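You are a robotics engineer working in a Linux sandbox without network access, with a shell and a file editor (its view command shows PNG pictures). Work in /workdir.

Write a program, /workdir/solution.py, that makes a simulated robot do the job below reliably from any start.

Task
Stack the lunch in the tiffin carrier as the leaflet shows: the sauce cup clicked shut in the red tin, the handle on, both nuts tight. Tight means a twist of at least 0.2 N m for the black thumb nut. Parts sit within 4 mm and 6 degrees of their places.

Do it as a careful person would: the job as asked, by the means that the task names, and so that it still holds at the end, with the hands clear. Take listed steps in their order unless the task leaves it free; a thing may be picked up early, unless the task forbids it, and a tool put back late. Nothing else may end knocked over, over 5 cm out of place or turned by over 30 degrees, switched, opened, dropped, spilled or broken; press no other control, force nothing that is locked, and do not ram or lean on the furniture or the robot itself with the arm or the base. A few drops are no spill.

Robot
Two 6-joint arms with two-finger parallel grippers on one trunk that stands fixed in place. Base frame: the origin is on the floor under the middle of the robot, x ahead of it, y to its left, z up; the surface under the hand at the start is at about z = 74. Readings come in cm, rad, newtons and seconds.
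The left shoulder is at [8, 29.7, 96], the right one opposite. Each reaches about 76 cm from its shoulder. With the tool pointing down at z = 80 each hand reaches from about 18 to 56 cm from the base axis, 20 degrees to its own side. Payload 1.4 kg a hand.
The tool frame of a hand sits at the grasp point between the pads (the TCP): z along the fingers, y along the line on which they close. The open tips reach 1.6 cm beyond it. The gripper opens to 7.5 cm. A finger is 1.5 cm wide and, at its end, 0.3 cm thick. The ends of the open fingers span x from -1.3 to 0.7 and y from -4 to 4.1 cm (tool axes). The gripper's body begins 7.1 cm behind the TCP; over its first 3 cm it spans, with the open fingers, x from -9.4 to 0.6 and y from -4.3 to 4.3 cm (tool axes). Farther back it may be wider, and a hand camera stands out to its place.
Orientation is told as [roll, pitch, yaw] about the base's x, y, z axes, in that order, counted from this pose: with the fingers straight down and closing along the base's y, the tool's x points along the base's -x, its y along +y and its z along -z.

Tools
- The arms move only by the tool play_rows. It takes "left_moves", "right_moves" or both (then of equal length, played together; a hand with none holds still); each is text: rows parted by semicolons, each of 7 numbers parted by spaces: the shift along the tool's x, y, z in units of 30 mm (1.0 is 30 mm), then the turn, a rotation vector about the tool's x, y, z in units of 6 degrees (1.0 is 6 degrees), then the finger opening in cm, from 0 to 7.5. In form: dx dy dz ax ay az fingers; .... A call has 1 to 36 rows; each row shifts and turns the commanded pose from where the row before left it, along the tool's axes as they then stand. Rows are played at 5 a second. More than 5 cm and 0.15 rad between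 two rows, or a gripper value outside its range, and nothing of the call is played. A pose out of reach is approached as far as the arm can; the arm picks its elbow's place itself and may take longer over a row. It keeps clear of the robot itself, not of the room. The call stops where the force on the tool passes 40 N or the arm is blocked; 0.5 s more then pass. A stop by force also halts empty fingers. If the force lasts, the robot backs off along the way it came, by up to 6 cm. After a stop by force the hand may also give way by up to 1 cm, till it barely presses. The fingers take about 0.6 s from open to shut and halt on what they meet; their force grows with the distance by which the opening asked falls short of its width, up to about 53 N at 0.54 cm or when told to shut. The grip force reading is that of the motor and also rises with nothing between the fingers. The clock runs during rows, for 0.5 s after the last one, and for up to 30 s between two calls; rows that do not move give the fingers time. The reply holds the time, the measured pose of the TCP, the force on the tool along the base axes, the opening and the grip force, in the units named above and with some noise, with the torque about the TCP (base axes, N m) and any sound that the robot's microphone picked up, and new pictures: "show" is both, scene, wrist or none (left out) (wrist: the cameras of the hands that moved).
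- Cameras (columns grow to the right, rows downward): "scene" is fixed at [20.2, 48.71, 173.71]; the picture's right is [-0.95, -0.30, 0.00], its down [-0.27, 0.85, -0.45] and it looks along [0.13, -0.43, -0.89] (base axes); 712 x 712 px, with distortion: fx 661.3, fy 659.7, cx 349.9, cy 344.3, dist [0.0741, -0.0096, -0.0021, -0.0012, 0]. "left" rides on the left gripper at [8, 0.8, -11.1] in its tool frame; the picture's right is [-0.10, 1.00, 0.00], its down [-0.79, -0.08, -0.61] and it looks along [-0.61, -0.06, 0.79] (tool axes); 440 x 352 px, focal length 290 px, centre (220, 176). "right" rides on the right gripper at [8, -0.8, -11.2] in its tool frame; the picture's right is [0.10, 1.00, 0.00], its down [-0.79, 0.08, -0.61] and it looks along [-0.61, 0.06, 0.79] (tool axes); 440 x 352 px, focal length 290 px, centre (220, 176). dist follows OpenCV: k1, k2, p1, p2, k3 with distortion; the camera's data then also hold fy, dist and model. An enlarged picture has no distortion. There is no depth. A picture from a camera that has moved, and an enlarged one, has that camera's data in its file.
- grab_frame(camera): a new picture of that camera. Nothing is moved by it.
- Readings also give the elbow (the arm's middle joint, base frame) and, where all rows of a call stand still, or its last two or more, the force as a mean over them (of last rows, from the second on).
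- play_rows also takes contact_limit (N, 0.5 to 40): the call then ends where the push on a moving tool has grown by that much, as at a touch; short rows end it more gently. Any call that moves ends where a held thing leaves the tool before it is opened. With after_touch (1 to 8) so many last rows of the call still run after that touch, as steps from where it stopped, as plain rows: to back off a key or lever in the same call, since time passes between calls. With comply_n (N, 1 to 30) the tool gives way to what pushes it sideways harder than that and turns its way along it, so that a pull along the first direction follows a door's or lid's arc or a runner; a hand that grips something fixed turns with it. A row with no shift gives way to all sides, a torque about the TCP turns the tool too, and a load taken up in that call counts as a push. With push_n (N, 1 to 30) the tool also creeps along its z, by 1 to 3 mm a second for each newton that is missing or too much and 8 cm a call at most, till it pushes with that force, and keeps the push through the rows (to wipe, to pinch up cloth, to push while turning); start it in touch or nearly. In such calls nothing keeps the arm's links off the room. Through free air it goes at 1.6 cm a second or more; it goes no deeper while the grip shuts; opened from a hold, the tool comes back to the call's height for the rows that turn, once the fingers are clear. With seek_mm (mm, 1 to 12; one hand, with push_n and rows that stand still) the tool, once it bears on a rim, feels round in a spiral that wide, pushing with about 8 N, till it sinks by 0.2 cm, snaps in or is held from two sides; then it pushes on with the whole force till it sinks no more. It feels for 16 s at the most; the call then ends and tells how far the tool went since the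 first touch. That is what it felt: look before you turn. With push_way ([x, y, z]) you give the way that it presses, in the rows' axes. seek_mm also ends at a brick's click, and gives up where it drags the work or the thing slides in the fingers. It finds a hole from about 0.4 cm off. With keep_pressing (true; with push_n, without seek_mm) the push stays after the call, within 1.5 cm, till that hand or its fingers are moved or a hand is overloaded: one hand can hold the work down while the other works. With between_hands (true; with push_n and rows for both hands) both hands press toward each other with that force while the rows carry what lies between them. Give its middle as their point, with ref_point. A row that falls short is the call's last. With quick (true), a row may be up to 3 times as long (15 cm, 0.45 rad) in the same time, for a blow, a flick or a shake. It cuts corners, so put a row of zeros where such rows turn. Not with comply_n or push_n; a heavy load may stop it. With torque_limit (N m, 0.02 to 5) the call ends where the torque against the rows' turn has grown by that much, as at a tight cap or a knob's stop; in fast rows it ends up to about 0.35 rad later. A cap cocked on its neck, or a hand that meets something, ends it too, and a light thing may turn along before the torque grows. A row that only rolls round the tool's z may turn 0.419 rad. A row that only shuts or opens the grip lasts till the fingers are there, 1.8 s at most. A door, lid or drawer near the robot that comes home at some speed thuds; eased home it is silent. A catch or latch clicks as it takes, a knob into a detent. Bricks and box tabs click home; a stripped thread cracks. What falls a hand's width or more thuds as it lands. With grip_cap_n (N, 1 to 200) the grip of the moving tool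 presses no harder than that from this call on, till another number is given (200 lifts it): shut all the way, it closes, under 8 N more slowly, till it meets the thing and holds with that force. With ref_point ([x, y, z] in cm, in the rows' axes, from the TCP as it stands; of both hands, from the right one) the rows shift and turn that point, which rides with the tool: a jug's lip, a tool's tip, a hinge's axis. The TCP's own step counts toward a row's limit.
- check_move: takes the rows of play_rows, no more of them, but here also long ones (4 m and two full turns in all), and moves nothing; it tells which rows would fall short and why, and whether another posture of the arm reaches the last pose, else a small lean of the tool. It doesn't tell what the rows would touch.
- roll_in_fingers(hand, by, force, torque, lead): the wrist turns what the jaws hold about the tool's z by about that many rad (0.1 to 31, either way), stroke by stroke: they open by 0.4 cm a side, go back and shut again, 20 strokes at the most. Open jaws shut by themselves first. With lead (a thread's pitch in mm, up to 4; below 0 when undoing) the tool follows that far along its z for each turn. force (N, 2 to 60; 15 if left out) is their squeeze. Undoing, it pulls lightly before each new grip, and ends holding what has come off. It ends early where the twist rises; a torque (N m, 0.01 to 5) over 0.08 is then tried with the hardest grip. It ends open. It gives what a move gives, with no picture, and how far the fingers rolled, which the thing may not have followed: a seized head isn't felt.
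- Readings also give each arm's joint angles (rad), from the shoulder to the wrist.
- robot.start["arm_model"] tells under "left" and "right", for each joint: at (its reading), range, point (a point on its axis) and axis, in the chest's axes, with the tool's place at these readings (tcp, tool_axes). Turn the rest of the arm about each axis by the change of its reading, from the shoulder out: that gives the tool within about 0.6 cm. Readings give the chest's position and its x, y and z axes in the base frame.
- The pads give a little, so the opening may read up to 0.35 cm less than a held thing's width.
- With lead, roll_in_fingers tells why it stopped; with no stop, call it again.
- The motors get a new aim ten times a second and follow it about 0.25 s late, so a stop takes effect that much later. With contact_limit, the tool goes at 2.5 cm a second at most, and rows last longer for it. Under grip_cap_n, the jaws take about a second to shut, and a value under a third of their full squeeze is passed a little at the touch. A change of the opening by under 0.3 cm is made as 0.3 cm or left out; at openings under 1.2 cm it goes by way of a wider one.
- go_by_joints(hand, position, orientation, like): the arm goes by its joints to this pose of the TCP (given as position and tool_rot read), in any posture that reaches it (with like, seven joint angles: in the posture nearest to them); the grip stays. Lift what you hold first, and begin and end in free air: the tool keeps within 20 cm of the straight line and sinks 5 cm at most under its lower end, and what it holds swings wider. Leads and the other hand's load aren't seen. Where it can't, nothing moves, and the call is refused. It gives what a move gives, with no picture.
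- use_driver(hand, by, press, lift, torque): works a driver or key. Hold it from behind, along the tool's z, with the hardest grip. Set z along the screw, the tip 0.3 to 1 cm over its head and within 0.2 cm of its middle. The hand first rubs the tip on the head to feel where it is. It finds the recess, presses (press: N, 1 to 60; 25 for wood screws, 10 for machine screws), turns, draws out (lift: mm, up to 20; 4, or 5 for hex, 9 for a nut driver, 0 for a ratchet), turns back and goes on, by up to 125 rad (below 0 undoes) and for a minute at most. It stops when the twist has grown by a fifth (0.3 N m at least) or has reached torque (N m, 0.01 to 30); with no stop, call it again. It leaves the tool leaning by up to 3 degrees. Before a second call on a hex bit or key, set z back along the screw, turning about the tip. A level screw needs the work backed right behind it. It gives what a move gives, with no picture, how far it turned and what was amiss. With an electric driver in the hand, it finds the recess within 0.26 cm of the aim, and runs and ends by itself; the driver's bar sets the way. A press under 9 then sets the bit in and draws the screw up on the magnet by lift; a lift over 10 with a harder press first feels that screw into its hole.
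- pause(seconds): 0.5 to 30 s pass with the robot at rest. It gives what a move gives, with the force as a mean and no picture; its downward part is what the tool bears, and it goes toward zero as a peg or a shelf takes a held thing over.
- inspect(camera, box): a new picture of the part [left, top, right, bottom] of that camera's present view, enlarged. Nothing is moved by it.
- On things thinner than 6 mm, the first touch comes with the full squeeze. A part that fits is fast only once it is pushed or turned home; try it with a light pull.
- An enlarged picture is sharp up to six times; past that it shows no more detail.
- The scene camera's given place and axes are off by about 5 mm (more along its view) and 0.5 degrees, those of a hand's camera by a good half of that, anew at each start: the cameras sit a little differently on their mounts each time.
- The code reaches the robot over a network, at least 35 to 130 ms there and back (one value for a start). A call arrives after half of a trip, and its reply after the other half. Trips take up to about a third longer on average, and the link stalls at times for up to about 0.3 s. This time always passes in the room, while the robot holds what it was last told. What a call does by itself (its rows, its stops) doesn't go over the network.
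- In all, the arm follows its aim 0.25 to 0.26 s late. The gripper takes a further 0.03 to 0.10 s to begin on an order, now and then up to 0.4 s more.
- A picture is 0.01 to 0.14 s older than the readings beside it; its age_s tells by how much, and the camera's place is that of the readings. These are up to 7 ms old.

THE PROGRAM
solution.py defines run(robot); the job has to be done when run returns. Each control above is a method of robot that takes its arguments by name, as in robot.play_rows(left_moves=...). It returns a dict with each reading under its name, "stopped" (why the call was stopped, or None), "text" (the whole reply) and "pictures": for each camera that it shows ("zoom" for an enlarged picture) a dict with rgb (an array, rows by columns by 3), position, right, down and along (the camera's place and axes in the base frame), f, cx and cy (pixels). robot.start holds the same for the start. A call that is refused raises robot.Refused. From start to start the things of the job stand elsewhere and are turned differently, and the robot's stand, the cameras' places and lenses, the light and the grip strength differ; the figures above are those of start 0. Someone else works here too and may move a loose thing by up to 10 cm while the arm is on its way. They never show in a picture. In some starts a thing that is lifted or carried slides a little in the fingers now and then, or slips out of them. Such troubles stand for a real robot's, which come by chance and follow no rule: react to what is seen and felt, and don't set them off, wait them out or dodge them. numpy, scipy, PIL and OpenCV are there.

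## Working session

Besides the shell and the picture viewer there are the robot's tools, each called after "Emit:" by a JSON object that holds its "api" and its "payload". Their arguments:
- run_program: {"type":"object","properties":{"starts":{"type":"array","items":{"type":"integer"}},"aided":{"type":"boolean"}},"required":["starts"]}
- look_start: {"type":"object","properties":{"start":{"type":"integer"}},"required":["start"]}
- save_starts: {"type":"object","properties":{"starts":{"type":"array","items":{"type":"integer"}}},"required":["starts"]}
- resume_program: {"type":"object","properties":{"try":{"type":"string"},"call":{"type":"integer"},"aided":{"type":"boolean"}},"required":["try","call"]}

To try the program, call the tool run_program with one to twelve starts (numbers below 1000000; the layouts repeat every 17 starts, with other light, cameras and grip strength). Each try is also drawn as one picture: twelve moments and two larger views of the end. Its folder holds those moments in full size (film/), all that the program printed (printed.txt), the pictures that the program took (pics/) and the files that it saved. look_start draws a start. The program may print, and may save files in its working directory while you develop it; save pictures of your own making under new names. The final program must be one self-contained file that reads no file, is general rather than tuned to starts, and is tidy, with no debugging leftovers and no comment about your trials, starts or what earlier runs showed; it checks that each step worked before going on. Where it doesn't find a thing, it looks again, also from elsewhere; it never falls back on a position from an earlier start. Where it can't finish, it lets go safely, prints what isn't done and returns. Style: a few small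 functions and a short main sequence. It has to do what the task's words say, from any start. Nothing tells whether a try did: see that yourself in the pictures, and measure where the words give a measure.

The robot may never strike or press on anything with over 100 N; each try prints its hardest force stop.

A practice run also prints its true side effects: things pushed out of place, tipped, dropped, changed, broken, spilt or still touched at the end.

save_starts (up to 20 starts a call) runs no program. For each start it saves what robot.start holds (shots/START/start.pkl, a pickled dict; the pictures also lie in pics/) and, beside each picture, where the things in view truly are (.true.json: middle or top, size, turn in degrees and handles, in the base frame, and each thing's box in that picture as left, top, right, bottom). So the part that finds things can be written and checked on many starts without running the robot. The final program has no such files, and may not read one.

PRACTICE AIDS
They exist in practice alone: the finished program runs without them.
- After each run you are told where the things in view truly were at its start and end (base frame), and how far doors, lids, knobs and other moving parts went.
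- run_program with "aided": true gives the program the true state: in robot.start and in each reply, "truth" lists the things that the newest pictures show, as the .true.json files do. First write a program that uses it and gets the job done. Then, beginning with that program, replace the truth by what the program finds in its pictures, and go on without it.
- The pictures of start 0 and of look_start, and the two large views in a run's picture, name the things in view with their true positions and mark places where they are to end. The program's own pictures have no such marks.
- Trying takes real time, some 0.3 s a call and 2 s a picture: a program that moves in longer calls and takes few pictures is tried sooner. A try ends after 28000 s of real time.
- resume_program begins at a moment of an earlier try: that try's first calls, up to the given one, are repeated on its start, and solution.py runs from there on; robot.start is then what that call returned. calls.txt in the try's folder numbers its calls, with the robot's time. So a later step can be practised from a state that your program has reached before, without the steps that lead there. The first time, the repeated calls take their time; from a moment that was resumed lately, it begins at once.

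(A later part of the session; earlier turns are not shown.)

```bash
cd /workdir; cat src/p1_geom.py src/p2_shapes.py
```

```text
"""Stacks the lunch in the tiffin carrier. Lengths are in cm, angles in rad, forces in N.

Wire models of the things are fitted to the hand cameras' pictures. A Kalman filter folds the fits
into one estimate of where the things are and how far the arms' readings are off.
"""
import itertools
from collections import namedtuple

import cv2
import numpy as np
from scipy.spatial import ConvexHull
from scipy.spatial.transform import Rotation

TABLE = 74.0
TRAY_FLOOR = 0.4
ROD = 7.0
ROD_TOP = 19.2
NUTS = ('first nut', 'second nut')
DEG = np.pi / 180

Grip = namedtuple('Grip', 'width opening tips force')
Seat = namedtuple('Seat', 'base place stations')


class Trouble(Exception):
    """A step did not work."""


# ---------------------------------------------------------------- poses and kinematics

def pose(place=(0, 0, 0), turn=(0, 0, 0)):
    T = np.eye(4)
    T[:3, :3], T[:3, 3] = cv2.Rodrigues(np.array(turn, float))[0], place
    return T


def inv(T):
    return np.linalg.inv(T)


def twist(T):
    return np.r_[T[:3, 3], Rotation.from_matrix(T[:3, :3]).as_rotvec()]


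def apply(T, X):
    return np.asarray(X, float) @ T[:3, :3].T + T[:3, 3]


def wrap(angle):
    return (angle + np.pi) % (2 * np.pi) - np.pi


def level(x, y, z, yaw=0.0):
    return pose((x, y, z), (0, 0, yaw))


def yaw_of(T):
    return np.arctan2(T[1, 0], T[0, 0])


def raised(T, height):
    return pose((0, 0, height)) @ T


def gap(A, B):
    """The distance and the angle between two poses."""
    d = twist(inv(A) @ B)
    return np.linalg.norm(d[:3]), np.linalg.norm(d[3:])


DOWN = pose(turn=(0, np.pi, 0))


def tool_pose(place, yaw=0.0, tilt=0.0, lean=0.0):
    """Fingers down; a tilt above 0 points them away from the camera's side."""
    return level(*place, yaw) @ pose(turn=(0, -tilt, 0)) @ pose(turn=(lean, 0, 0)) @ DOWN


UPPER_ARM, FOREARM, BEND = 26.4, np.hypot(6, 24.5), np.arctan2(6, 24.5)
TOOL = pose((4.4, 0, 16.63))
LIMITS = np.array([[-1.9, 1.9], [-1.53, 2.06], [BEND, 3.05], [-1.53, 1.53], [-1.53, 1.53], [-2.06, 2.06]])


def links(q):
    """The poses of upper arm, forearm, wrist and tool in the arm's own base frame."""
    upper = level(0, 0, 0, q[0]) @ pose((2, 0, 0), (0, q[1], 0))
    fore = upper @ pose((0, 0, UPPER_ARM), (0, q[2], 0))
    wrist = fore @ pose((-6, 0, 24.5), (0, q[3], 0))
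    return upper, fore, wrist, wrist @ pose((0, 0, 7.4), (q[4], 0, 0)) @ level(0, 0, 0, q[5]) @ TOOL


def joints(T):
    """The joint angles for a tool pose in the arm's own base frame; out of reach, the elbow is straight."""
    x, y, z = apply(T, -TOOL[:3, 3])
    heading = np.arctan2(y, x)
    R = level(0, 0, 0, -heading)[:3, :3] @ T[:3, :3]
    pitch = np.arctan2(R[0, 2], R[2, 2]) % (2 * np.pi)
    out, up = np.hypot(x, y) - 2 - 7.4 * np.sin(pitch), z - 7.4 * np.cos(pitch)
    elbow = np.arccos(np.clip((out ** 2 + up ** 2 - UPPER_ARM ** 2 - FOREARM ** 2) / (2 * UPPER_ARM * FOREARM), -1, 1))
    shoulder = np.arctan2(out, up) - np.arctan2(FOREARM * np.sin(elbow), UPPER_ARM + FOREARM * np.cos(elbow))
    return np.array([heading, shoulder, elbow + BEND, pitch - shoulder - elbow - BEND,
                     -np.arcsin(np.clip(R[1, 2], -1, 1)), np.arctan2(R[1, 0], R[1, 1])])


def joint_room(q):
    """How far the joints are from their limits; a nearly straight elbow counts as a limit."""
    return np.min(np.minimum(q - LIMITS[:, 0], LIMITS[:, 1] - q) - [0, 0, 0.2, 0, 0, 0])


# ---------------------------------------------------------------- models of the things and of the robot
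# An edge is a function of the eye's place and a spacing. It gives points, their tangents, the outward
# direction, a sign (1: brighter outside, -1: darker outside, 0: either) and a weight.

def ring(z, r, x=0.0, side=0, sign=0, span=1.45, keep=None, weight=1.0):
    """A level circle; side 1 is its half toward the eye, -1 its far half."""
    def sample(eye, step):
        half = span if side else np.pi
        n = max(int(2 * half * r / step), 10)
        a = np.arctan2(eye[1], eye[0] - x) + np.pi * (side < 0) + half * (2 * (np.arange(n) + 0.5) / n - 1)
        if keep:
            a = a[keep(r * np.cos(a) + x, r * np.sin(a))]
        out = np.c_[np.cos(a), np.sin(a), 0 * a]
        return out * r + [x, 0, z], np.c_[-out[:, 1], out[:, 0], 0 * a], out, sign, weight
    return sample


def line(a, b, weight=1.0):
    a, b = np.array(a, float), np.array(b, float)

    def sample(eye, step):
        n = max(int(np.linalg.norm(b - a) / step), 3)
        along = np.tile((b - a) / np.linalg.norm(b - a), (n, 1))
        return a + np.outer((np.arange(n) + 0.5) / n, b - a), along, along, 0, weight
    return sample


def outline(a, b, r, sign=0, weight=1.0):
    """The two sides of a cylinder with the axis a-b, as they show from the eye."""
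    def sample(eye, step):
        X, along = line(a, b)(eye, step)[:2]
        toward = eye - a - along[0] * ((eye - a) @ along[0])
        c = min(r / np.linalg.norm(toward), 1.0)
        toward /= np.linalg.norm(toward)
        out = np.repeat([c * toward + s * np.sqrt(1 - c * c) * np.cross(along[0], toward) for s in (1, -1)], len(X), 0)
        return np.vstack([X, X]) + r * out, np.vstack([along, along]), out, sign, weight * (c < 1)
    return sample


def wall(z0, z1, r, x=0.0, **options):
    return outline([x, 0, z0], [x, 0, z1], r, **options)


def spread(a, b, step):
    return np.linspace(a, b, int(np.linalg.norm(np.subtract(b, a)) / step) + 2)


def ball_round(points):
    middle = (points.min(0) + points.max(0)) / 2
    return middle, np.linalg.norm(points - middle, axis=1).max() + 0.5


class Tube:
    """An upright cylinder, hollow if it has an inner radius."""

    def __init__(self, z0, z1, outer, inner=-1.0, x=0.0):
        self.z, self.outer, self.inner, self.x = np.array([z0, z1]), outer, inner, x
        circles = [(z, outer) for z in spread(z0, z1, 0.8)] + [(z1, r) for r in spread(max(inner, 0), outer, 0.8)]
        self.points = np.vstack([ring(z, r, x)(np.ones(3), 0.5)[0] for z, r in circles])

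    def hides(self, X, eye):
        d = eye - X
        t = np.sort(((self.z + [0.03, -0.03])[:, None] - X[:, 2]) / (d[:, 2] + 1e-9), 0).clip(0, 1)
        p, d = X[:, :2] - [self.x, 0], d[:, :2]
        nearest = np.clip(-(p * d).sum(1) / ((d * d).sum(1) + 1e-9), *t)
        first, last, least = (np.linalg.norm(p + d * s[:, None], axis=1) for s in (*t, nearest))
        return (t[1] > t[0]) & (least < self.outer - 0.03) & (np.maximum(first, last) > self.inner + 0.03)


class Block:
    """The convex hull of some corners; its shadow in a picture is taken wider by the halo."""

    def __init__(self, corners, halo=-0.03, step=0.5):
        hull = ConvexHull(corners)
        self.planes, self.halo = np.unique(hull.equations.round(5), axis=0), halo
        sides = {tuple(sorted(pair)) for face in hull.simplices for pair in itertools.combinations(face, 2)}
        self.points = np.vstack([spread(hull.points[a], hull.points[b], step) for a, b in sides])
        self.middle, self.size = ball_round(self.points)

    def heights(self, X):
        return X @ self.planes[:, :3].T + self.planes[:, 3]

    def hides(self, X, eye):
        a, b = self.heights(X) - self.halo, self.heights(eye) - self.halo
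        t = a / (a - b + 1e-12)
        return np.where(a > 0, np.where(b > 0, 2, t), 0).max(1) < np.where((b > 0) & (a <= 0), t, 1).min(1)


def box(x, y, z, **options):
    return Block(list(itertools.product(x, y, z)), **options)


class Shape:
    """Edges to fit, solids that hide and obstruct, and painted lines as (edge, colour).

    The period is the turn after which it looks the same (0: round); the error is that of its measures.
    """

    def __init__(self, edges, solids, paint, period=0.0, error=0.02):
        self.edges, self.solids, self.paint, self.period, self.error = edges, solids, paint, period, error
        self.points = np.vstack([solid.points for solid in solids])
        self.middle, self.size = ball_round(self.points)
        self.radius, self.height = np.hypot(*self.points.T[:2]).max(), self.points[:, 2].max()

    def hides(self, X, eye):
        return np.any([solid.hides(X, eye) for solid in self.solids], 0)

    def sample(self, edges, eye, step):
        parts = [edge(eye, step) for edge in edges]
        columns = [np.vstack([p[i] for p in parts]) for i in range(3)]
        columns += [np.concatenate([np.full(len(p[0]), p[i], float) for p in parts]) for i in (3, 4)]
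        keep = ~self.hides(columns[0], eye) & (columns[4] > 0)
        return [column[keep] for column in columns]


def tin_shape(colour, filling):
    edges = [ring(5, 5.2, side=1, sign=-1), ring(4.79, 5.2, side=-1, sign=-1), ring(4.79, 5.5, side=1, sign=1),
             ring(5, 5.5, side=-1, sign=1), wall(0.6, 4.6, 5.5), ring(0.42, 5.5, side=1, weight=0.5)]
    solids = [Tube(0.4, 5, 5.5, 5.2), Tube(0, filling, 5.2)]
    for x in (-ROD, ROD):
        free = dict(keep=lambda a, b: np.abs(a) > 6.4)
        edges += [ring(4.66, 0.41, x, weight=2), ring(4.66, 1.15, x, weight=1.5, **free), ring(3.42, 1.15, x, 1, **free)]
        solids += [Tube(3.42, 4.66, 1.15, 0.41, x)]
    return Shape(edges, solids, [(ring(2.8, 5.5, side=1, span=0.8), colour)], np.pi)


def frame_shape():
    edges, solids = [ring(0.4, 5.8, keep=lambda a, b: np.abs(b) > 1.3)], [Tube(0, 0.4, 5.8)]
    for s in (-1, 1):
        edges += [wall(0.8, ROD_TOP - 0.3, 0.3, s * ROD), ring(ROD_TOP, 0.2, s * ROD, side=-1, span=1.0)]
        edges += [line([s * 8.3, -1.1, 0.38], [s * 8.3, 1.1, 0.38])]
        edges += [line([s * 5.8, y, 0.38], [s * 8.2, y, 0.38]) for y in (-1.2, 1.2)]
        solids += [Tube(0, ROD_TOP - 0.1, 0.3, x=s * ROD), box((s * 5.7, s * 8.3), (-1.2, 1.2), (0, 0.38))]
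    return Shape(edges, solids, [(ring(0.42, 4), 'grey')], np.pi)


def handle_shape():
    edges = [outline([-2.1, 0, 7.4], [2.1, 0, 7.4], 0.8)] + [line([-5.9, y, 3.48], [5.9, y, 3.48]) for y in (-0.8, 0.8)]
    grip = [(x, 0.8 * np.cos(a), 7.4 + 0.8 * np.sin(a)) for x in (-2.2, 2.2) for a in np.arange(8) * np.pi / 4]
    solids = [box((-6.2, 6.2), (-0.8, 0.8), (3.05, 3.5)), Block(grip)]
    for s in (-1, 1):
        x = s * ROD
        edges += [ring(3.5, 0.41, x, weight=2), ring(3.5, 1.0, x, keep=lambda a, b: np.abs(a) > 6.3, weight=1.5),
                  wall(0.2, 3.0, 1.0, x), ring(0, 1.0, x, side=1, weight=0.5)]
        solids += [Tube(0, 3.5, 1.0, 0.41, x), Tube(3.5, 7.6, 0.3, x=s * 2.7)]
    return Shape(edges, solids, [(line([-1.7, 0, 8.2], [1.7, 0, 8.2]), 'brown')], np.pi)


def tray_shape(colour):
    edges, solids = [], []
    for k in range(4):
        T = level(0, 0, 0, k * np.pi / 2)
        edges += [line(*apply(T, [(14.42, y, 1.35) for y in (-12.5, 12.5)]))]
        solids += [Block(apply(T, list(itertools.product((13.9, 14.5), (-14.5, 14.5), (0, 1.4)))), -0.2, 0.7)]
    return Shape(edges, solids, [(ring(TRAY_FLOOR, 12), colour)], np.pi / 2, 0.15)


NUT = Shape([ring(1.7, 1.1, side=-1, sign=1, span=0.9), wall(0.1, 1.3, 1.3, sign=1), ring(0.03, 1.3, side=1, sign=1)],
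            [Tube(0, 1.4, 1.3), Tube(0, 1.7, 1.1)], [(ring(1.7, 0.7), 'black')])
SHAPES = {
    'yellow tin': tin_shape('yellow', 2.8),
    'red tin': tin_shape('red', 0.6),
    'green tin': tin_shape('green', 2.8),
    'lid': Shape([ring(0.85, 5.67, sign=-1), wall(1.3, 2.8, 1.5, sign=1), ring(2.85, 1.47, side=-1, sign=1),
                  ring(1.4, 1.47, side=1, sign=1)], [Tube(0, 0.85, 5.65), Tube(0.85, 2.85, 1.5)],
                 [(ring(1.0, 4.2), 'cream'), (ring(2.9, 0.8), 'black')], error=0.06),
    'frame': frame_shape(),
    'grey tray': tray_shape('grey'),
    'brown tray': tray_shape('brown'),
    'handle': handle_shape(),
    'cap': Shape([ring(1.03, 2.38, side=-1), wall(0.1, 0.95, 2.4), ring(0.03, 2.4, side=1)], [Tube(0, 1.0, 2.38)],
                 [(ring(1.1, 1.5), 'blue')]),
    'cup': Shape([ring(2.8, 2.03, side=-1, sign=-1), ring(2.8, 1.84, side=1, sign=1), wall(0.3, 2.6, 2.05, sign=-1),
                  ring(0.08, 2.03, side=1, sign=-1)], [Tube(0, 2.8, 2.03, 1.84), Tube(0, 1.9, 2)],
                 [(ring(2.4, 0.6), 'sauce')]),
    'first nut': NUT,
    'second nut': NUT,
}

ROBOT_PART = dict(halo=0.3, step=1.5)
FINGERS = [Block([(x, s * y, z) for z, xs, ys in ((1.6, (-0.75, 0.7), (0, 0.3)), (-2, (-3.7, 0.7), (0, 0.9)),
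                                                  (-6.6, (-9.4, 0.7), (0, 2.4))) for x in xs for y in ys], **ROBOT_PART)
           for s in (-1, 1)]
HAND = [box((-9.5, 1.1), (-4.8, 4.8), (-11, -6.6), **ROBOT_PART), box((-7.5, -1.3), (-3.1, 3.1), (-20, -11), **ROBOT_PART)]
CAMERA = box((0, 10.8), (-2.2, 2.2), (-13.8, -10.4), **ROBOT_PART)
ARM = [box((-4.5, 4.5), (-4.5, 4.5), (0, 30), **ROBOT_PART), box((-10, -1), (-4, 4), (-4, 28), **ROBOT_PART),
       box((-9.5, 3.5), (-3.6, 3.6), (-3.5, 11), **ROBOT_PART)]
```

```bash
cd /workdir; cat src/p3_view.py src/p4_world.py
```

```text
# ---------------------------------------------------------------- fitting a model to a picture
# Poses are given in the camera's frame here.

COLOURS = {  # ranges of hue (degrees), saturation, and brightness relative to the table's
    'yellow': ((32, 65), (0.5, 1), (0.2, 9)),
    'green': ((110, 180), (0.3, 1), (0.1, 9)),
    'red': ((-20, 13), (0.6, 1), (0.15, 9)),
    'blue': ((195, 240), (0.4, 1), (0.3, 9)),
    'cream': ((25, 70), (0.15, 0.55), (0.7, 9)),
    'brown': ((0, 32), (0.35, 0.9), (0.2, 9)),
    'sauce': ((-30, 45), (0.1, 0.9), (0.1, 0.75)),
    'grey': ((-60, 300), (0, 0.3), (0.25, 9)),
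    'black': ((-60, 300), (0, 1), (0, 0.45)),
}
DIRECTIONS = 8
RANDOM = np.random.default_rng(0)


def lookup(image, u):
    u = u.astype(np.float32)
    return cv2.remap(image, u[..., 0], u[..., 1], cv2.INTER_LINEAR, borderMode=cv2.BORDER_REPLICATE)


class View:
    """One picture, with the bodies (solid or shape, pose) that may hide things in it."""

    def __init__(self, picture):
        self.rgb, self.f = picture['rgb'], picture['f']
        self.centre = np.array([picture['cx'], picture['cy']]) - 0.5
        self.size = np.array(self.rgb.shape[1::-1])
        self.image = cv2.GaussianBlur(np.sqrt(self.rgb.astype(np.float32) + 10), (0, 0), 0.7)
        self.hsv = cv2.cvtColor(self.image ** 2 - 9.9, cv2.COLOR_RGB2HSV)
        self.hsv[..., 0] = (self.hsv[..., 0] + 60) % 360 - 60
        self.hsv[..., 2] /= np.percentile(self.hsv[..., 2], 85)
        self.bodies, self.maps = [], {}

    def project(self, X):
        return X[..., :2] / np.maximum(X[..., 2:], 0.5) * self.f + self.centre

    def inside(self, u):
        return ((u > 3) & (u < self.size - 4)).all(-1)

    def samples(self, shape, T, edges, spacing):
        """Points on those edges of a shape that face the camera: place in the shape, pixel, normal, sign, weight."""
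        step = max(spacing * np.linalg.norm(apply(T, shape.middle)) / self.f, 0.06)
        X, along, out, sign, weight = shape.sample(edges, inv(T)[:3, 3], step)
        u = self.project(apply(T, X))
        tangent = self.project(apply(T, X + 0.01 * along)) - u
        normal = tangent[:, ::-1] * [1, -1] / (np.linalg.norm(tangent, axis=1)[:, None] + 1e-9)
        return X, u, normal, sign * np.sign(((self.project(apply(T, X + 0.01 * out)) - u) * normal).sum(1)), weight

    def points(self, shape, T, spacing=4):
        """The samples that are in sight, and their share."""
        samples = self.samples(shape, T, shape.edges, spacing)
        keep = self.inside(samples[1]) & in_sight(apply(T, samples[0]), self.bodies)
        return [column[keep] for column in samples] + [samples[4] @ keep / samples[4].sum()]

    def motion(self, T, X):
        """How the pixels of the points move with a small twist of the shape: points by 2 by 6."""
        moves = [np.broadcast_to(e, X.shape) for e in np.eye(3)] + [np.cross(e, X) for e in np.eye(3)]
        u = self.project(apply(T, X))
        return np.stack([self.project(apply(T, X + 1e-4 * move)) - u for move in moves], -1) / 1e-4

    def edge_maps(self, slack):
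        """For each direction, how clearly an edge of that direction runs within the slack of each pixel."""
        if slack not in self.maps:
            dx, dy = (cv2.Sobel(self.image, cv2.CV_32F, *order) / 8 for order in ((1, 0), (0, 1)))
            tensor = ((dx + 1j * dy) ** 2).sum(2)
            strength = np.abs(tensor) / (np.abs(tensor) + 0.06)
            disc = cv2.getStructuringElement(cv2.MORPH_ELLIPSE, (2 * slack - 1,) * 2)
            maps = [strength * np.cos(np.angle(tensor) / 2 - k * np.pi / DIRECTIONS) ** 8 for k in range(DIRECTIONS)]
            maps = np.array([cv2.GaussianBlur(cv2.dilate(m, disc), (0, 0), 0.6 * slack) for m in maps])
            self.maps[slack] = np.pad(maps - 0.7 * np.roll(maps, DIRECTIONS // 2, 0), ((0, 0), (1, 1), (1, 1)))
        return self.maps[slack]

    def edge_score(self, u, normal, weight, slack):
        """How well each set of pixels lies on edges."""
        k = np.round(np.arctan2(normal[:, 1], normal[:, 0]) / np.pi * DIRECTIONS).astype(int) % DIRECTIONS
        u = (u + 1.5).astype(int).clip(0, self.size + 1)
        return self.edge_maps(slack)[k, u[..., 1], u[..., 0]] @ weight / weight.sum()

    def paint_score(self, shape, T, moves=np.zeros((1, 3))):
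        """For each shift of the shape, the share of the shape's painted points that show their colour."""
        score = np.ones(len(moves))
        for edge, colour in shape.paint:
            X = self.samples(shape, T, [edge], 10)[0]
            if len(X) < 3:
                return 0 * score
            seen = lookup(self.hsv, self.project(apply(T, X + moves[:, None])))
            low, high = np.array(COLOURS[colour]).T
            score = np.minimum(score, ((seen >= low) & (seen <= high)).all(-1).mean(1))
        return score

    def nearest_edges(self, u, normal, sign, reach):
        """For each point the offset of the likeliest edge along its normal, and that edge's strength."""
        d = np.arange(-np.ceil(reach) - 1, np.ceil(reach) + 1.1, 0.5)
        across = u[:, None] + normal[:, None] * d[:, None]
        profile = np.mean([lookup(self.image, across + k * normal[:, None, ::-1] * [1, -1]) for k in range(-2, 3)], 0)
        rise = profile[:, 2:] - profile[:, :-2]
        strength = np.linalg.norm(rise, axis=2) * np.where(rise.sum(2) * sign[:, None] < 0, 0.15, 1)
        before, at, after, d = strength[:, :-2], strength[:, 1:-1], strength[:, 2:], d[2:-2]
        peaks = at * ((at >= before) & (at >= after))
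        best = np.arange(len(u)), (np.sqrt(peaks) * np.exp(-(d / reach) ** 2)).argmax(1)
        between = 0.25 * np.clip((before - after) / (before - 2 * at + after - 1e-9), -1, 1)
        return d[best[1]] + between[best], peaks[best]

    def guess(self, shape, T, S):
        """The best of many twists drawn from the covariance S, narrowed down step by step."""
        root, x = np.linalg.cholesky(S), np.zeros(6)
        J = self.motion(T, self.points(shape, T)[0]) @ root
        if len(J) < 8:
            return x
        sway, axes = np.linalg.eigh(np.einsum('nik,nil->kl', J, J) / len(J))
        sway, width = np.sqrt(sway.clip(1e-9)), 1.2
        for slack, count in ((8, 12000), (4, 6000), (2, 3000)):
            if sway.max() > 1.5 * slack or slack == 2:
                at = T @ pose(*(root @ x).reshape(2, 3))
                X, u, normal, _, weight, _ = self.points(shape, at, spacing=6)
                if len(X) < 8:
                    break
                moves = RANDOM.normal(size=(count, 6)) * width @ axes.T
                moves[0] = 0
                score = self.edge_score(u + np.tensordot(moves @ root.T, self.motion(at, X), (1, 2)), normal, weight, slack)
                x = x + moves[np.argmax(score - 0.01 * ((x + moves) ** 2).sum(1))]
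                width = np.minimum(1.0, slack / sway)
        return root @ x

    def fit(self, shape, T, S):
        """Fits the shape near T. Gives the twist, its covariance, the share of points on edges and the share in sight."""
        x, prior = self.guess(shape, T, S), np.linalg.inv(S)
        blur = np.hypot(0.5, 0.025 * self.f / np.linalg.norm(T[:3, 3]))
        for reach in blur * np.array([6, 5, 4, 3, 3]):
            at = T @ pose(x[:3], x[3:])
            X, u, normal, sign, weight, share = self.points(shape, at)
            if len(X) < 12:
                return x, S, 0.0, 0.0
            offset, strength = self.nearest_edges(u, normal, sign, reach)
            J = np.einsum('ni,nik->nk', normal, self.motion(at, X))
            offset, trust = offset + J @ x, weight * np.minimum(strength / 0.4, 1) * min(1, 40 / len(X)) / blur ** 2
            for _ in range(5):
                w = trust / (1 + ((offset - J @ x) / (0.25 * reach)) ** 2)
                covariance = np.linalg.inv(prior + J.T @ (J * w[:, None]))
                x = covariance @ J.T @ (w * offset)
        hits = (np.abs(offset - J @ x) < 1.5 * blur) * np.clip(strength / 0.15 - 0.6, 0, 1)
        telling = [hits @ w / w.sum() for w in (weight, 1.0 * (weight > 1)) if w.sum() > 11]
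        return x, covariance, min(telling[0], telling[-1] + 0.2) if telling else 0.0, share

    def candidates(self, shape, T, reach):
        """Rough poses of a shape that rests within reach of T, the likeliest first."""
        tile, found = min(reach, 5.0), []
        step = min(0.5, reach / 6)
        grid = np.array([(x, y, 0) for x in spread(-tile, tile, step) for y in spread(-tile, tile, step)])
        for x, y in itertools.product(np.arange(tile - reach, reach, 2 * tile), repeat=2):
            middle = T @ pose((x, y, 0))
            tops = apply(middle, grid + (0, 0, min(shape.height, 5)))
            places = grid[self.inside(self.project(tops)) & in_sight(tops, self.bodies if shape.radius < 6 else ())]
            slack = int(np.clip(1.5 + 0.5 * step * self.f / np.linalg.norm(middle[:3, 3]), 3, 6))
            here = []
            for yaw in np.arange(0, shape.period or 0.01, 0.08) if len(places) else ():
                at, moves = middle @ level(0, 0, 0, yaw), places @ level(0, 0, 0, yaw)[:3, :3]
                moves = moves[self.paint_score(shape, at, moves) > 0.5]
                if len(moves):
                    X, _, normal, _, weight = self.samples(shape, at, shape.edges, 8)
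                    score = self.edge_score(self.project(apply(at, X + moves[:, None])), normal, weight, slack)
                    here.append((score.max(), at @ pose(moves[score.argmax()])))
            found += sorted(here, key=lambda c: -c[0])[:1]
        return [T for score, T in sorted(found, key=lambda c: -c[0]) if score > 0.1]


def in_sight(X, bodies, eye=np.zeros(3)):
    """Which of the points no body hides from the eye."""
    free = np.ones(len(X), bool)
    rays = (X - eye) / np.linalg.norm(X - eye, axis=1)[:, None]
    for body, T in bodies:
        middle = apply(T, body.middle) - eye
        if (middle @ middle - (rays @ middle) ** 2 < body.size ** 2).any():
            back = inv(T)
            free &= ~body.hides(apply(back, X), apply(back, eye))
    return free


# ---------------------------------------------------------------- what is known about the scene

RESTING = np.array([0.3, 0.3, 0.02, 0.002, 0.002, 0.04])
FOUND = np.array([0.6, 0.6, 0.2, 0.002, 0.002, 0.08])
HELD = np.array([0.25, 0.25, 0.2, 0.03, 0.03, 0.04])
GOOD_FIT = 0.6


class Filter:
    """A Gaussian estimate of named groups of small errors."""

    def __init__(self):
        self.mean, self.cov, self.groups = np.zeros(0), np.zeros((0, 0)), {}

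    def __getitem__(self, name):
        return self.mean[self.groups[name]]

    def renew(self, name, sigma, kept=0.0):
        """Forgets a group, all but the kept share of it."""
        if name not in self.groups:
            self.groups[name] = len(self.mean) + np.arange(len(sigma))
            self.mean, self.cov = np.pad(self.mean, (0, len(sigma))), np.pad(self.cov, (0, len(sigma)))
        i, scale = self.groups[name], np.ones(len(self.mean))
        scale[i] = kept
        self.mean *= scale
        self.cov *= np.outer(scale, scale)
        self.loosen(name, sigma * np.sqrt(1 - np.square(kept)))

    def loosen(self, name, sigma):
        self.cov[self.groups[name], self.groups[name]] += np.square(sigma)

    def jacobian(self, predict, names):
        """The pose that predict gives, and how it twists with the errors of the named groups."""
        T, J = predict(), np.zeros((6, len(self.mean)))
        for i in np.concatenate([self.groups[name] for name in set(names)]):
            self.mean[i] += 1e-5
            D = inv(T) @ predict()
            self.mean[i] -= 1e-5
            J[:, i] = np.r_[D[:3, 3], D[2, 1], D[0, 2], D[1, 0]] / 1e-5
        return T, J

    def update(self, J, before, x, after):
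        """Takes in that a twist with the covariance before was fitted as x, with the covariance after."""
        gain = self.cov @ J.T @ np.linalg.inv(before)
        self.mean += gain @ x
        self.cov += gain @ (after - before) @ gain.T
        self.cov = (self.cov + self.cov.T) / 2


class World:
    """The arms and the things. A thing rests on the table, or rides on an arm or on another thing."""

    def __init__(self, robot):
        self.robot, self.errors, self.things = robot, Filter(), {}
        self.arms = {side: Arm(self, side) for side in ('left', 'right')}

    def pose(self, name):
        if name in self.arms:
            return self.arms[name].tool()
        carrier, T = self.things[name]
        T = T @ pose(*self.errors[name].reshape(2, 3))
        return self.pose(carrier) @ T if carrier else T

    def groups(self, name):
        """The groups of errors that a pose depends on."""
        if name in self.arms:
            return self.arms[name].groups
        return [name] + self.groups(self.things[name][0]) if name else []

    def put(self, name, T, sigma, carrier=None):
        self.things[name] = carrier, inv(self.pose(carrier)) @ T if carrier else T
        self.errors.renew(name, sigma)

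    def bodies(self, without=()):
        """The shapes of the things and the parts of the arms, with their poses."""
        bodies = [(SHAPES[name], self.pose(name)) for name in self.things if name not in without]
        return bodies + [part for side, arm in self.arms.items() if side not in without for part in arm.parts()]

    def expect(self, arm, name):
        """A thing's pose as the arm's camera should see it, the Jacobian, and the covariance."""
        T, J = self.errors.jacobian(lambda: inv(arm.eye()) @ self.pose(name), arm.groups + self.groups(name))
        S = J @ self.errors.cov @ J.T + np.diag(SHAPES[name].error * np.array([0.7] * 3 + [0.1] * 3)) ** 2
        ray = inv(T)[:3, 3] * SHAPES[name].error / SHAPES[name].radius
        S[:3, :3] += np.outer(ray, ray)
        return T, J, S

    def aim(self, view, arm, name):
        """Tells the view what may hide the thing."""
        back = inv(arm.eye())
        view.bodies = [(body, back @ T) for body, T in self.bodies([name]) if body is not CAMERA]

    def measure(self, view, arm, name):
        """Fits a thing near its expected pose. Gives True if it is there, False if not, None if it is out of sight."""
        self.aim(view, arm, name)
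        T, J, S = self.expect(arm, name)
        x, covariance, hits, share = view.fit(SHAPES[name], T, S)
        vague = np.trace(S[:3, :3]) > 1
        if share < (0.5 if vague else 0.25):
            return None
        good = hits > GOOD_FIT + 0.1 * vague and x @ np.linalg.solve(S, x) < 30
        if good:
            self.errors.update(J, S, x, covariance)
        return good

    def sightings(self, view, arm, name, centre, reach):
        """Where a thing may rest within reach of the centre, as (share of its edges found, pose), the best first."""
        shape, fits = SHAPES[name], []
        foot = TABLE + (0 if name == 'frame' or 'tray' in name else TRAY_FLOOR)
        self.aim(view, arm, name)
        for T in view.candidates(shape, inv(arm.eye()) @ level(*centre[:2], foot), reach)[:6]:
            self.put(name, arm.eye() @ T, FOUND)
            T, J, S = self.expect(arm, name)
            x, _, hits, share = view.fit(shape, T, S)
            moved = (self.errors.cov @ J.T @ np.linalg.solve(S, x))[self.errors.groups[name]]
            if share > 0.5 and view.paint_score(shape, T @ pose(x[:3], x[3:]))[0] > 0.5:
                fits.append((hits, self.pose(name) @ pose(moved[:3], moved[3:])))
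            del self.things[name]
        return sorted(fits, key=lambda fit: -fit[0])

    def search(self, view, arm, name, centre, reach):
        """Looks for a thing within reach of the centre, and takes it in if an enlarged picture bears it out."""
        for hits, T in self.sightings(view, arm, name, centre, reach)[:3]:
            if hits > GOOD_FIT - 0.1:
                close = arm.picture(apply(T, SHAPES[name].points))
                for hits, T in self.sightings(close, arm, name, T[:3, 3], 0.6):
                    self.put(name, T, FOUND)
                    if hits > GOOD_FIT + 0.1 and self.measure(close, arm, name):
                        return True
                    del self.things[name]
        return False

    def look(self, arm, *names):
        """Measures the things in a picture enlarged on them. Gives what measure gives for each."""
        view = arm.picture(np.vstack([apply(self.pose(name), SHAPES[name].points) for name in names]))
        return [self.measure(view, arm, name) for name in names]

    def obstacles(self, arm, without=(), sink=0.0):
        """A function that tells how clear of all else the arm is with its load. The other arm may yet sink so far."""
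        loads = [name for name, (carrier, _) in self.things.items() if carrier == arm.side]
        other = self.other(arm)
        cloud = np.vstack([apply(T, body.points) for body, T in self.bodies([*without, *loads, *self.arms])]
                          + [np.empty((0, 3))])
        robot = np.vstack([apply(T, body.points) - (0, 0, h) for body, T in other.parts() for h in spread(0, sink, 4)])
        robot = robot[:0] if other.side in without else robot

        def clearance(q, width, load=()):
            parts = arm.parts(q, width)
            parts += [(body, parts[0][1] @ T) for body, T in load]
            least = 6.0
            for body, T in parts:
                corners = apply(T, body.points)
                low, high = corners.min(0), corners.max(0)
                least = min(least, low[2] - TABLE)
                for X, margin in ((cloud, 0), (robot, 2.5)):
                    X = X[((X > low - least - margin) & (X < high + least + margin)).all(1)]
                    if len(X):
                        least = min(least, body.heights(apply(inv(T), X)).max(1).min() - margin)
            return least
        return clearance

    def other(self, arm):
        return self.arms['left' if arm.side == 'right' else 'right']
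```

```bash
cd /workdir; cat src/p5_arm.py src/p6_look.py
```

```text
# ---------------------------------------------------------------- an arm

PLAY = np.array([0.12, 0.08, 0.08, 0.12, 0.12, 0.12]) * DEG
PLAY_TRAVEL = np.array([0.005, 0.15, 0.15, 0.1, 0.05, 0.05])
OPEN = 7.5


class Arm:
    """Moves one arm. Poses are true ones: the readings are corrected by the errors that the filter has learnt."""

    def __init__(self, world, side):
        self.world, self.robot, self.errors, self.side = world, world.robot, world.errors, side
        self.origin = pose(np.add(self.robot.start['chest position'], (6, 30 if side == 'left' else -30, 0)))
        sigmas = dict(base=[0.4, 0.4, 0.6, 0.008, 0.008, 0.008], offsets=[1.5 * DEG] * 6, sag=[0.4 * DEG] * 3,
                      play=PLAY, camera=[0.25] * 3 + [0.005] * 3)
        self.groups = [(side, name) for name in sigmas]
        for name, sigma in sigmas.items():
            self.errors.renew((side, name), np.array(sigma))
        self.q, self.opening, self.mount = None, OPEN, None
        self.read(self.robot.start)
        self.view(self.robot.start['pictures'][side])

    def read(self, reply):
        R = Rotation.from_euler('xyz', reply[self.side + '_tool_rot'])
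        self.reading = pose(reply[self.side + '_position'], R.as_rotvec()) @ DOWN
        q = joints(inv(self.origin) @ self.reading)
        if self.q is not None:
            self.errors.renew((self.side, 'play'), PLAY, np.exp(-np.abs(q - self.q) / PLAY_TRAVEL))
        self.q, self.width = q, reply[self.side + '_grip_width']
        self.force = np.array(reply.get(self.side + '_mean force', reply[self.side + '_wrist_force']))
        return reply

    def base(self):
        return self.origin @ pose(*self.errors[self.side, 'base'].reshape(2, 3))

    def joint_errors(self, q):
        upper, fore, hand = np.sin([q[1], q[1] + q[2] - BEND, q[1] + q[2] + q[3]])
        sag = self.errors[self.side, 'sag'] * [upper + 0.7 * fore + 0.2 * hand, fore + 0.3 * hand, hand]
        return self.errors[self.side, 'offsets'] + self.errors[self.side, 'play'] + np.r_[0, sag, 0, 0]

    def tool(self):
        return self.base() @ links(self.q + self.joint_errors(self.q))[3]

    def eye(self):
        return self.tool() @ self.mount @ pose(*self.errors[self.side, 'camera'].reshape(2, 3))

    def solve(self, T):
        """The joint readings at which the tool truly has the pose T."""
        q = joints(inv(self.base()) @ T)
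        return q - self.joint_errors(q)

    def parts(self, q=None, width=None):
        """The arm's solids with their poses, the hand's body first."""
        q, width = self.q if q is None else q, self.width if width is None else width
        *limbs, tool = self.base() @ np.array(links(q + self.joint_errors(q)))
        fingers = [(finger, tool @ pose((0, s * width / 2, 0))) for s, finger in zip((-1, 1), FINGERS)]
        return [(part, tool) for part in (*HAND, CAMERA)] + fingers + list(zip(ARM, limbs))

    def view(self, picture):
        axes = Rotation.from_matrix(np.c_[picture['right'], picture['down'], picture['along']])
        self.mount = inv(self.reading) @ pose(picture['position'], axes.as_rotvec())
        return View(picture)

    def picture(self, points=None):
        """A new picture, enlarged on the points if they fill only a small part of it."""
        if points is not None:
            lens = self.robot.start['pictures'][self.side]
            X, size = apply(inv(self.eye()), points), np.array(lens['rgb'].shape[1::-1])
            u = (X[:, :2] / X[:, 2:].clip(1) * lens['f'] + (lens['cx'], lens['cy'])).clip(0, size)
            half = size * np.clip(((np.ptp(u, axis=0) / 2 + 10) / size).max(), 0.11, 0.5)
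            middle = np.clip((u.min(0) + u.max(0)) / 2, half, size - half)
            if half[0] < 0.4 * size[0]:
                corners = np.r_[middle - half, middle + half].round().astype(int).tolist()
                return self.view(self.robot.inspect(camera=self.side, box=corners)['pictures']['zoom'])
        return self.view(self.robot.grab_frame(camera=self.side)['pictures'][self.side])

    def play(self, poses, rest=1, **options):
        """Passes through the poses, a row each, and rests for some rows. Gives the last reply."""
        stations = [self.reading] + [self.origin @ links(self.solve(T))[3] for T in poses]
        steps = [twist(inv(A) @ B) for A, B in zip(stations, stations[1:])] + [np.zeros(6)] * rest
        rows = [' '.join(f'{v:.4f}' for v in (*step[:3] / 3, *step[3:] / (6 * DEG), self.opening)) for step in steps]
        for i in range(0, len(rows), 36):
            reply = self.read(self.robot.play_rows(**{self.side + '_moves': ';'.join(rows[i:i + 36])}, **options))
            if reply['stopped']:
                break
        return reply

    def move(self, T, step=1.5, **options):
        """Moves the tool in a straight line. Gives the reply."""
        start = self.tool()
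        shift, turn = T[:3, 3] - start[:3, 3], twist(inv(start) @ T)[3:]
        count = int(max(np.linalg.norm(shift) / step, np.linalg.norm(turn) / 0.08)) + 1
        return self.play([pose(shift * t) @ start @ pose(turn=turn * t) for t in np.arange(1, count + 1) / count], **options)

    def settle(self, T, within=0.04):
        """Moves to T and works off what friction leaves of the way."""
        for _ in range(4):
            self.move(T)
            distance, angle = gap(self.tool(), T)
            if distance + 7 * angle < 2 * within:
                break

    def fingers(self, opening, **options):
        self.opening = opening
        return self.play([], rest=5, **options)

    def polar(self, T):
        """A tool pose as radius, heading, height, yaw from the heading, tilt and lean."""
        x, y, z = T[:3, 3] - self.origin[:3, 3]
        lean, pitch, yaw = Rotation.from_matrix((T @ DOWN)[:3, :3]).as_euler('xyz')
        return np.array([np.hypot(x, y), np.arctan2(y, x), z, wrap(yaw - np.arctan2(y, x)), -pitch, lean])

    def from_polar(self, radius, heading, z, yaw, tilt, lean):
        place = apply(self.origin, (radius * np.cos(heading), radius * np.sin(heading), z))
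        return tool_pose(place, heading + yaw, tilt, lean)

    def route(self, T):
        """Poses a row apart on a free way to T, or None. What the hand holds stays level on it."""
        clearance, start, goal = self.world.obstacles(self), self.polar(self.tool()), self.polar(T)
        load = [(Block(SHAPES[name].points, step=9), inv(self.tool()) @ self.world.pose(name))
                for name, (carrier, _) in self.world.things.items() if carrier == self.side]
        scale = np.array([1, 40, 1, 22, 22, 22])

        def leg(a, b):
            count = int(np.linalg.norm((b - a) * scale) / 2) + 2
            return [self.from_polar(*(a + (b - a) * t)) for t in 0.5 - 0.5 * np.cos(np.linspace(0, np.pi, count + 1)[1:])]

        ends = [(E[:3, 3], clearance(self.solve(E), self.width, load)) for E in (self.tool(), T)]

        def free(P):
            needed = min([2.5] + [room - 0.3 + 0.15 * np.linalg.norm(P[:3, 3] - place) for place, room in ends])
            q = self.solve(P)
            return joint_room(q) > min(0, joint_room(self.q) - 0.02) and clearance(q, self.width, load) > needed

        detours = [[start + (goal - start) * t + RANDOM.normal((-4, 0, 6, 0, 0, 0), (6, 0.25, 5, 0.2, 0, 0))
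                    for t in np.sort(RANDOM.uniform(size=n))] for n in [0] + [1] * 100 + [2] * 200]
        ways = sorted((np.array([start, *via, goal]) for via in detours),
                      key=lambda way: np.linalg.norm(np.diff(way, axis=0) * scale, axis=1).sum())
        for way in ways:
            if all(free(self.from_polar(*via)) for via in way[1:-1]):
                poses = [P for a, b in zip(way, way[1:]) for P in leg(a, b)]
                if all(map(free, poses[::5])) and all(map(free, poses)):
                    return poses
        return None

    def travel(self, T):
        poses = self.route(T)
        if poses is None:
            raise Trouble(f'the {self.side} arm finds no free way')
        if self.play(poses)['stopped']:
            raise Trouble(f'the {self.side} arm was stopped on its way')


# ---------------------------------------------------------------- looking

SIGHT = 19 * DEG  # the middle of the field that the fingers leave free, from the tool's z


def park(arm):
    """Takes the hand up and out to its own side."""
    T = arm.from_polar(23, 0.9 * np.sign(arm.origin[1, 3]), 6, 0, 5 * DEG, 0)
    if gap(arm.tool(), T)[0] > 3:
        arm.travel(T)


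def view_poses(arm, centre, distances, slopes):
    """Tool poses in reach from which the camera sees the centre, as (pose, camera place, distance, slope)."""
    heading = arm.polar(pose(centre))[1]
    for distance, slope, swing in itertools.product(distances, np.radians(slopes), np.radians(np.arange(-75, 76, 15))):
        yaw = heading + swing
        eye = centre - distance * np.array([np.cos(slope) * np.cos(yaw), np.cos(slope) * np.sin(yaw), -np.sin(slope)])
        T = tool_pose(eye, yaw, np.pi / 2 - slope - SIGHT) @ pose(-arm.mount[:3, 3])
        if joint_room(arm.solve(T)) > 0.05 and arm.polar(T)[0] > 17 and eye[0] > 8:
            yield T, eye, distance, slope


def go_to_first(arm, poses, sink=0.0):
    """Travels to the first of the poses to which there is a free way."""
    clearance = arm.world.obstacles(arm, sink=sink)
    free = (T for T in poses if clearance(arm.solve(T), arm.width) > 3)
    for T in itertools.islice(free, 5):
        if arm.route(T):
            arm.travel(T)
            return True
    return False


def watch(arm, names, elsewhere=False, sink=0.0):
    """Brings the arm's camera to where it sees the things well."""
    world = arm.world
    centre = apply(world.pose(names[0]), SHAPES[names[0]].middle)
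    bodies = {name: world.bodies([name, arm.side]) for name in names}

    def worth(T, eye, distance, slope):
        seen = []
        for name, others in bodies.items():
            shape, P = SHAPES[name], world.pose(name)
            X, *_, weight = shape.sample(shape.edges, apply(inv(P), eye), 0.8)
            seen.append(in_sight(apply(P, X), others, eye) @ weight ** 2 / (weight @ weight))
        again = elsewhere * np.exp(-np.linalg.norm(eye - arm.eye()[:3, 3]) / 8)
        return np.mean(seen) - distance / 80 - 0.3 * abs(slope - 40 * DEG) - 0.02 * abs(arm.solve(T)[4:]).sum() - again

    options = sorted(view_poses(arm, centre, (26, 31, 37, 44), (25, 35, 45, 55, 65)), key=lambda view: -worth(*view))
    return go_to_first(arm, [view[0] for view in options], sink)


def overlook(arm, centre):
    """Brings the arm's camera high over a place, with the fingers above the height of the rods."""
    options = view_poses(arm, np.r_[centre[:2], TABLE + 2], (36, 40, 44, 48), (45, 52, 60, 68, 76))
    options = [view for view in options if view[0][2, 3] > TABLE + ROD_TOP + 5 and view[0][0, 3] < 46]
    options.sort(key=lambda view: view[2] / 20 + abs(view[3] - 58 * DEG) + 0.3 * abs(arm.solve(view[0])[4:]).sum())
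    return go_to_first(arm, [view[0] for view in options])


def nearest_arm(world, place):
    return min(world.arms.values(), key=lambda arm: np.linalg.norm(arm.origin[:2, 3] - place[:2]))


def find(world, name, centre, reach):
    """Finds a thing near the centre: from where the camera is, then from other places and farther around."""
    world.things.pop(name, None)
    arm = nearest_arm(world, centre)
    for attempt in range(12):
        if attempt:
            angle = 2.4 * attempt
            aim = centre[:2] + (attempt > 1) * min(4 + 1.5 * attempt, 18) * np.array([np.cos(angle), np.sin(angle)])
            arm = nearest_arm(world, aim)
            park(world.other(arm))
            if not overlook(arm, aim):
                continue
        view = arm.picture()
        for known in list(world.things):
            world.measure(view, arm, known)
        if world.search(view, arm, name, centre, reach + 10 * (attempt > 5)):
            return
    raise Trouble(f'the {name} is not to be seen')


def survey(world):
    """Finds all things. Each arm begins ahead of itself; a tin leads to its tray, and the tray to the rest."""
    place = lambda name: world.pose(name)[:3, 3]
    for arm in world.arms.values():
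        park(arm)
    for side, tin, tray, others in (('right', 'red tin', 'brown tray', ('lid', 'handle')),
                                    ('left', 'yellow tin', 'grey tray', ('green tin', 'cap', 'cup', *NUTS))):
        ahead = apply(world.arms[side].origin, (34, -10, 0))
        park(world.other(world.arms[side]))
        overlook(world.arms[side], ahead)
        find(world, tin, ahead, 25)
        find(world, tray, place(tin), 15)
        for name in others:
            find(world, name, place(tray), 15)
    find(world, 'frame', (place('grey tray') + place('brown tray')) / 2, 15)
```

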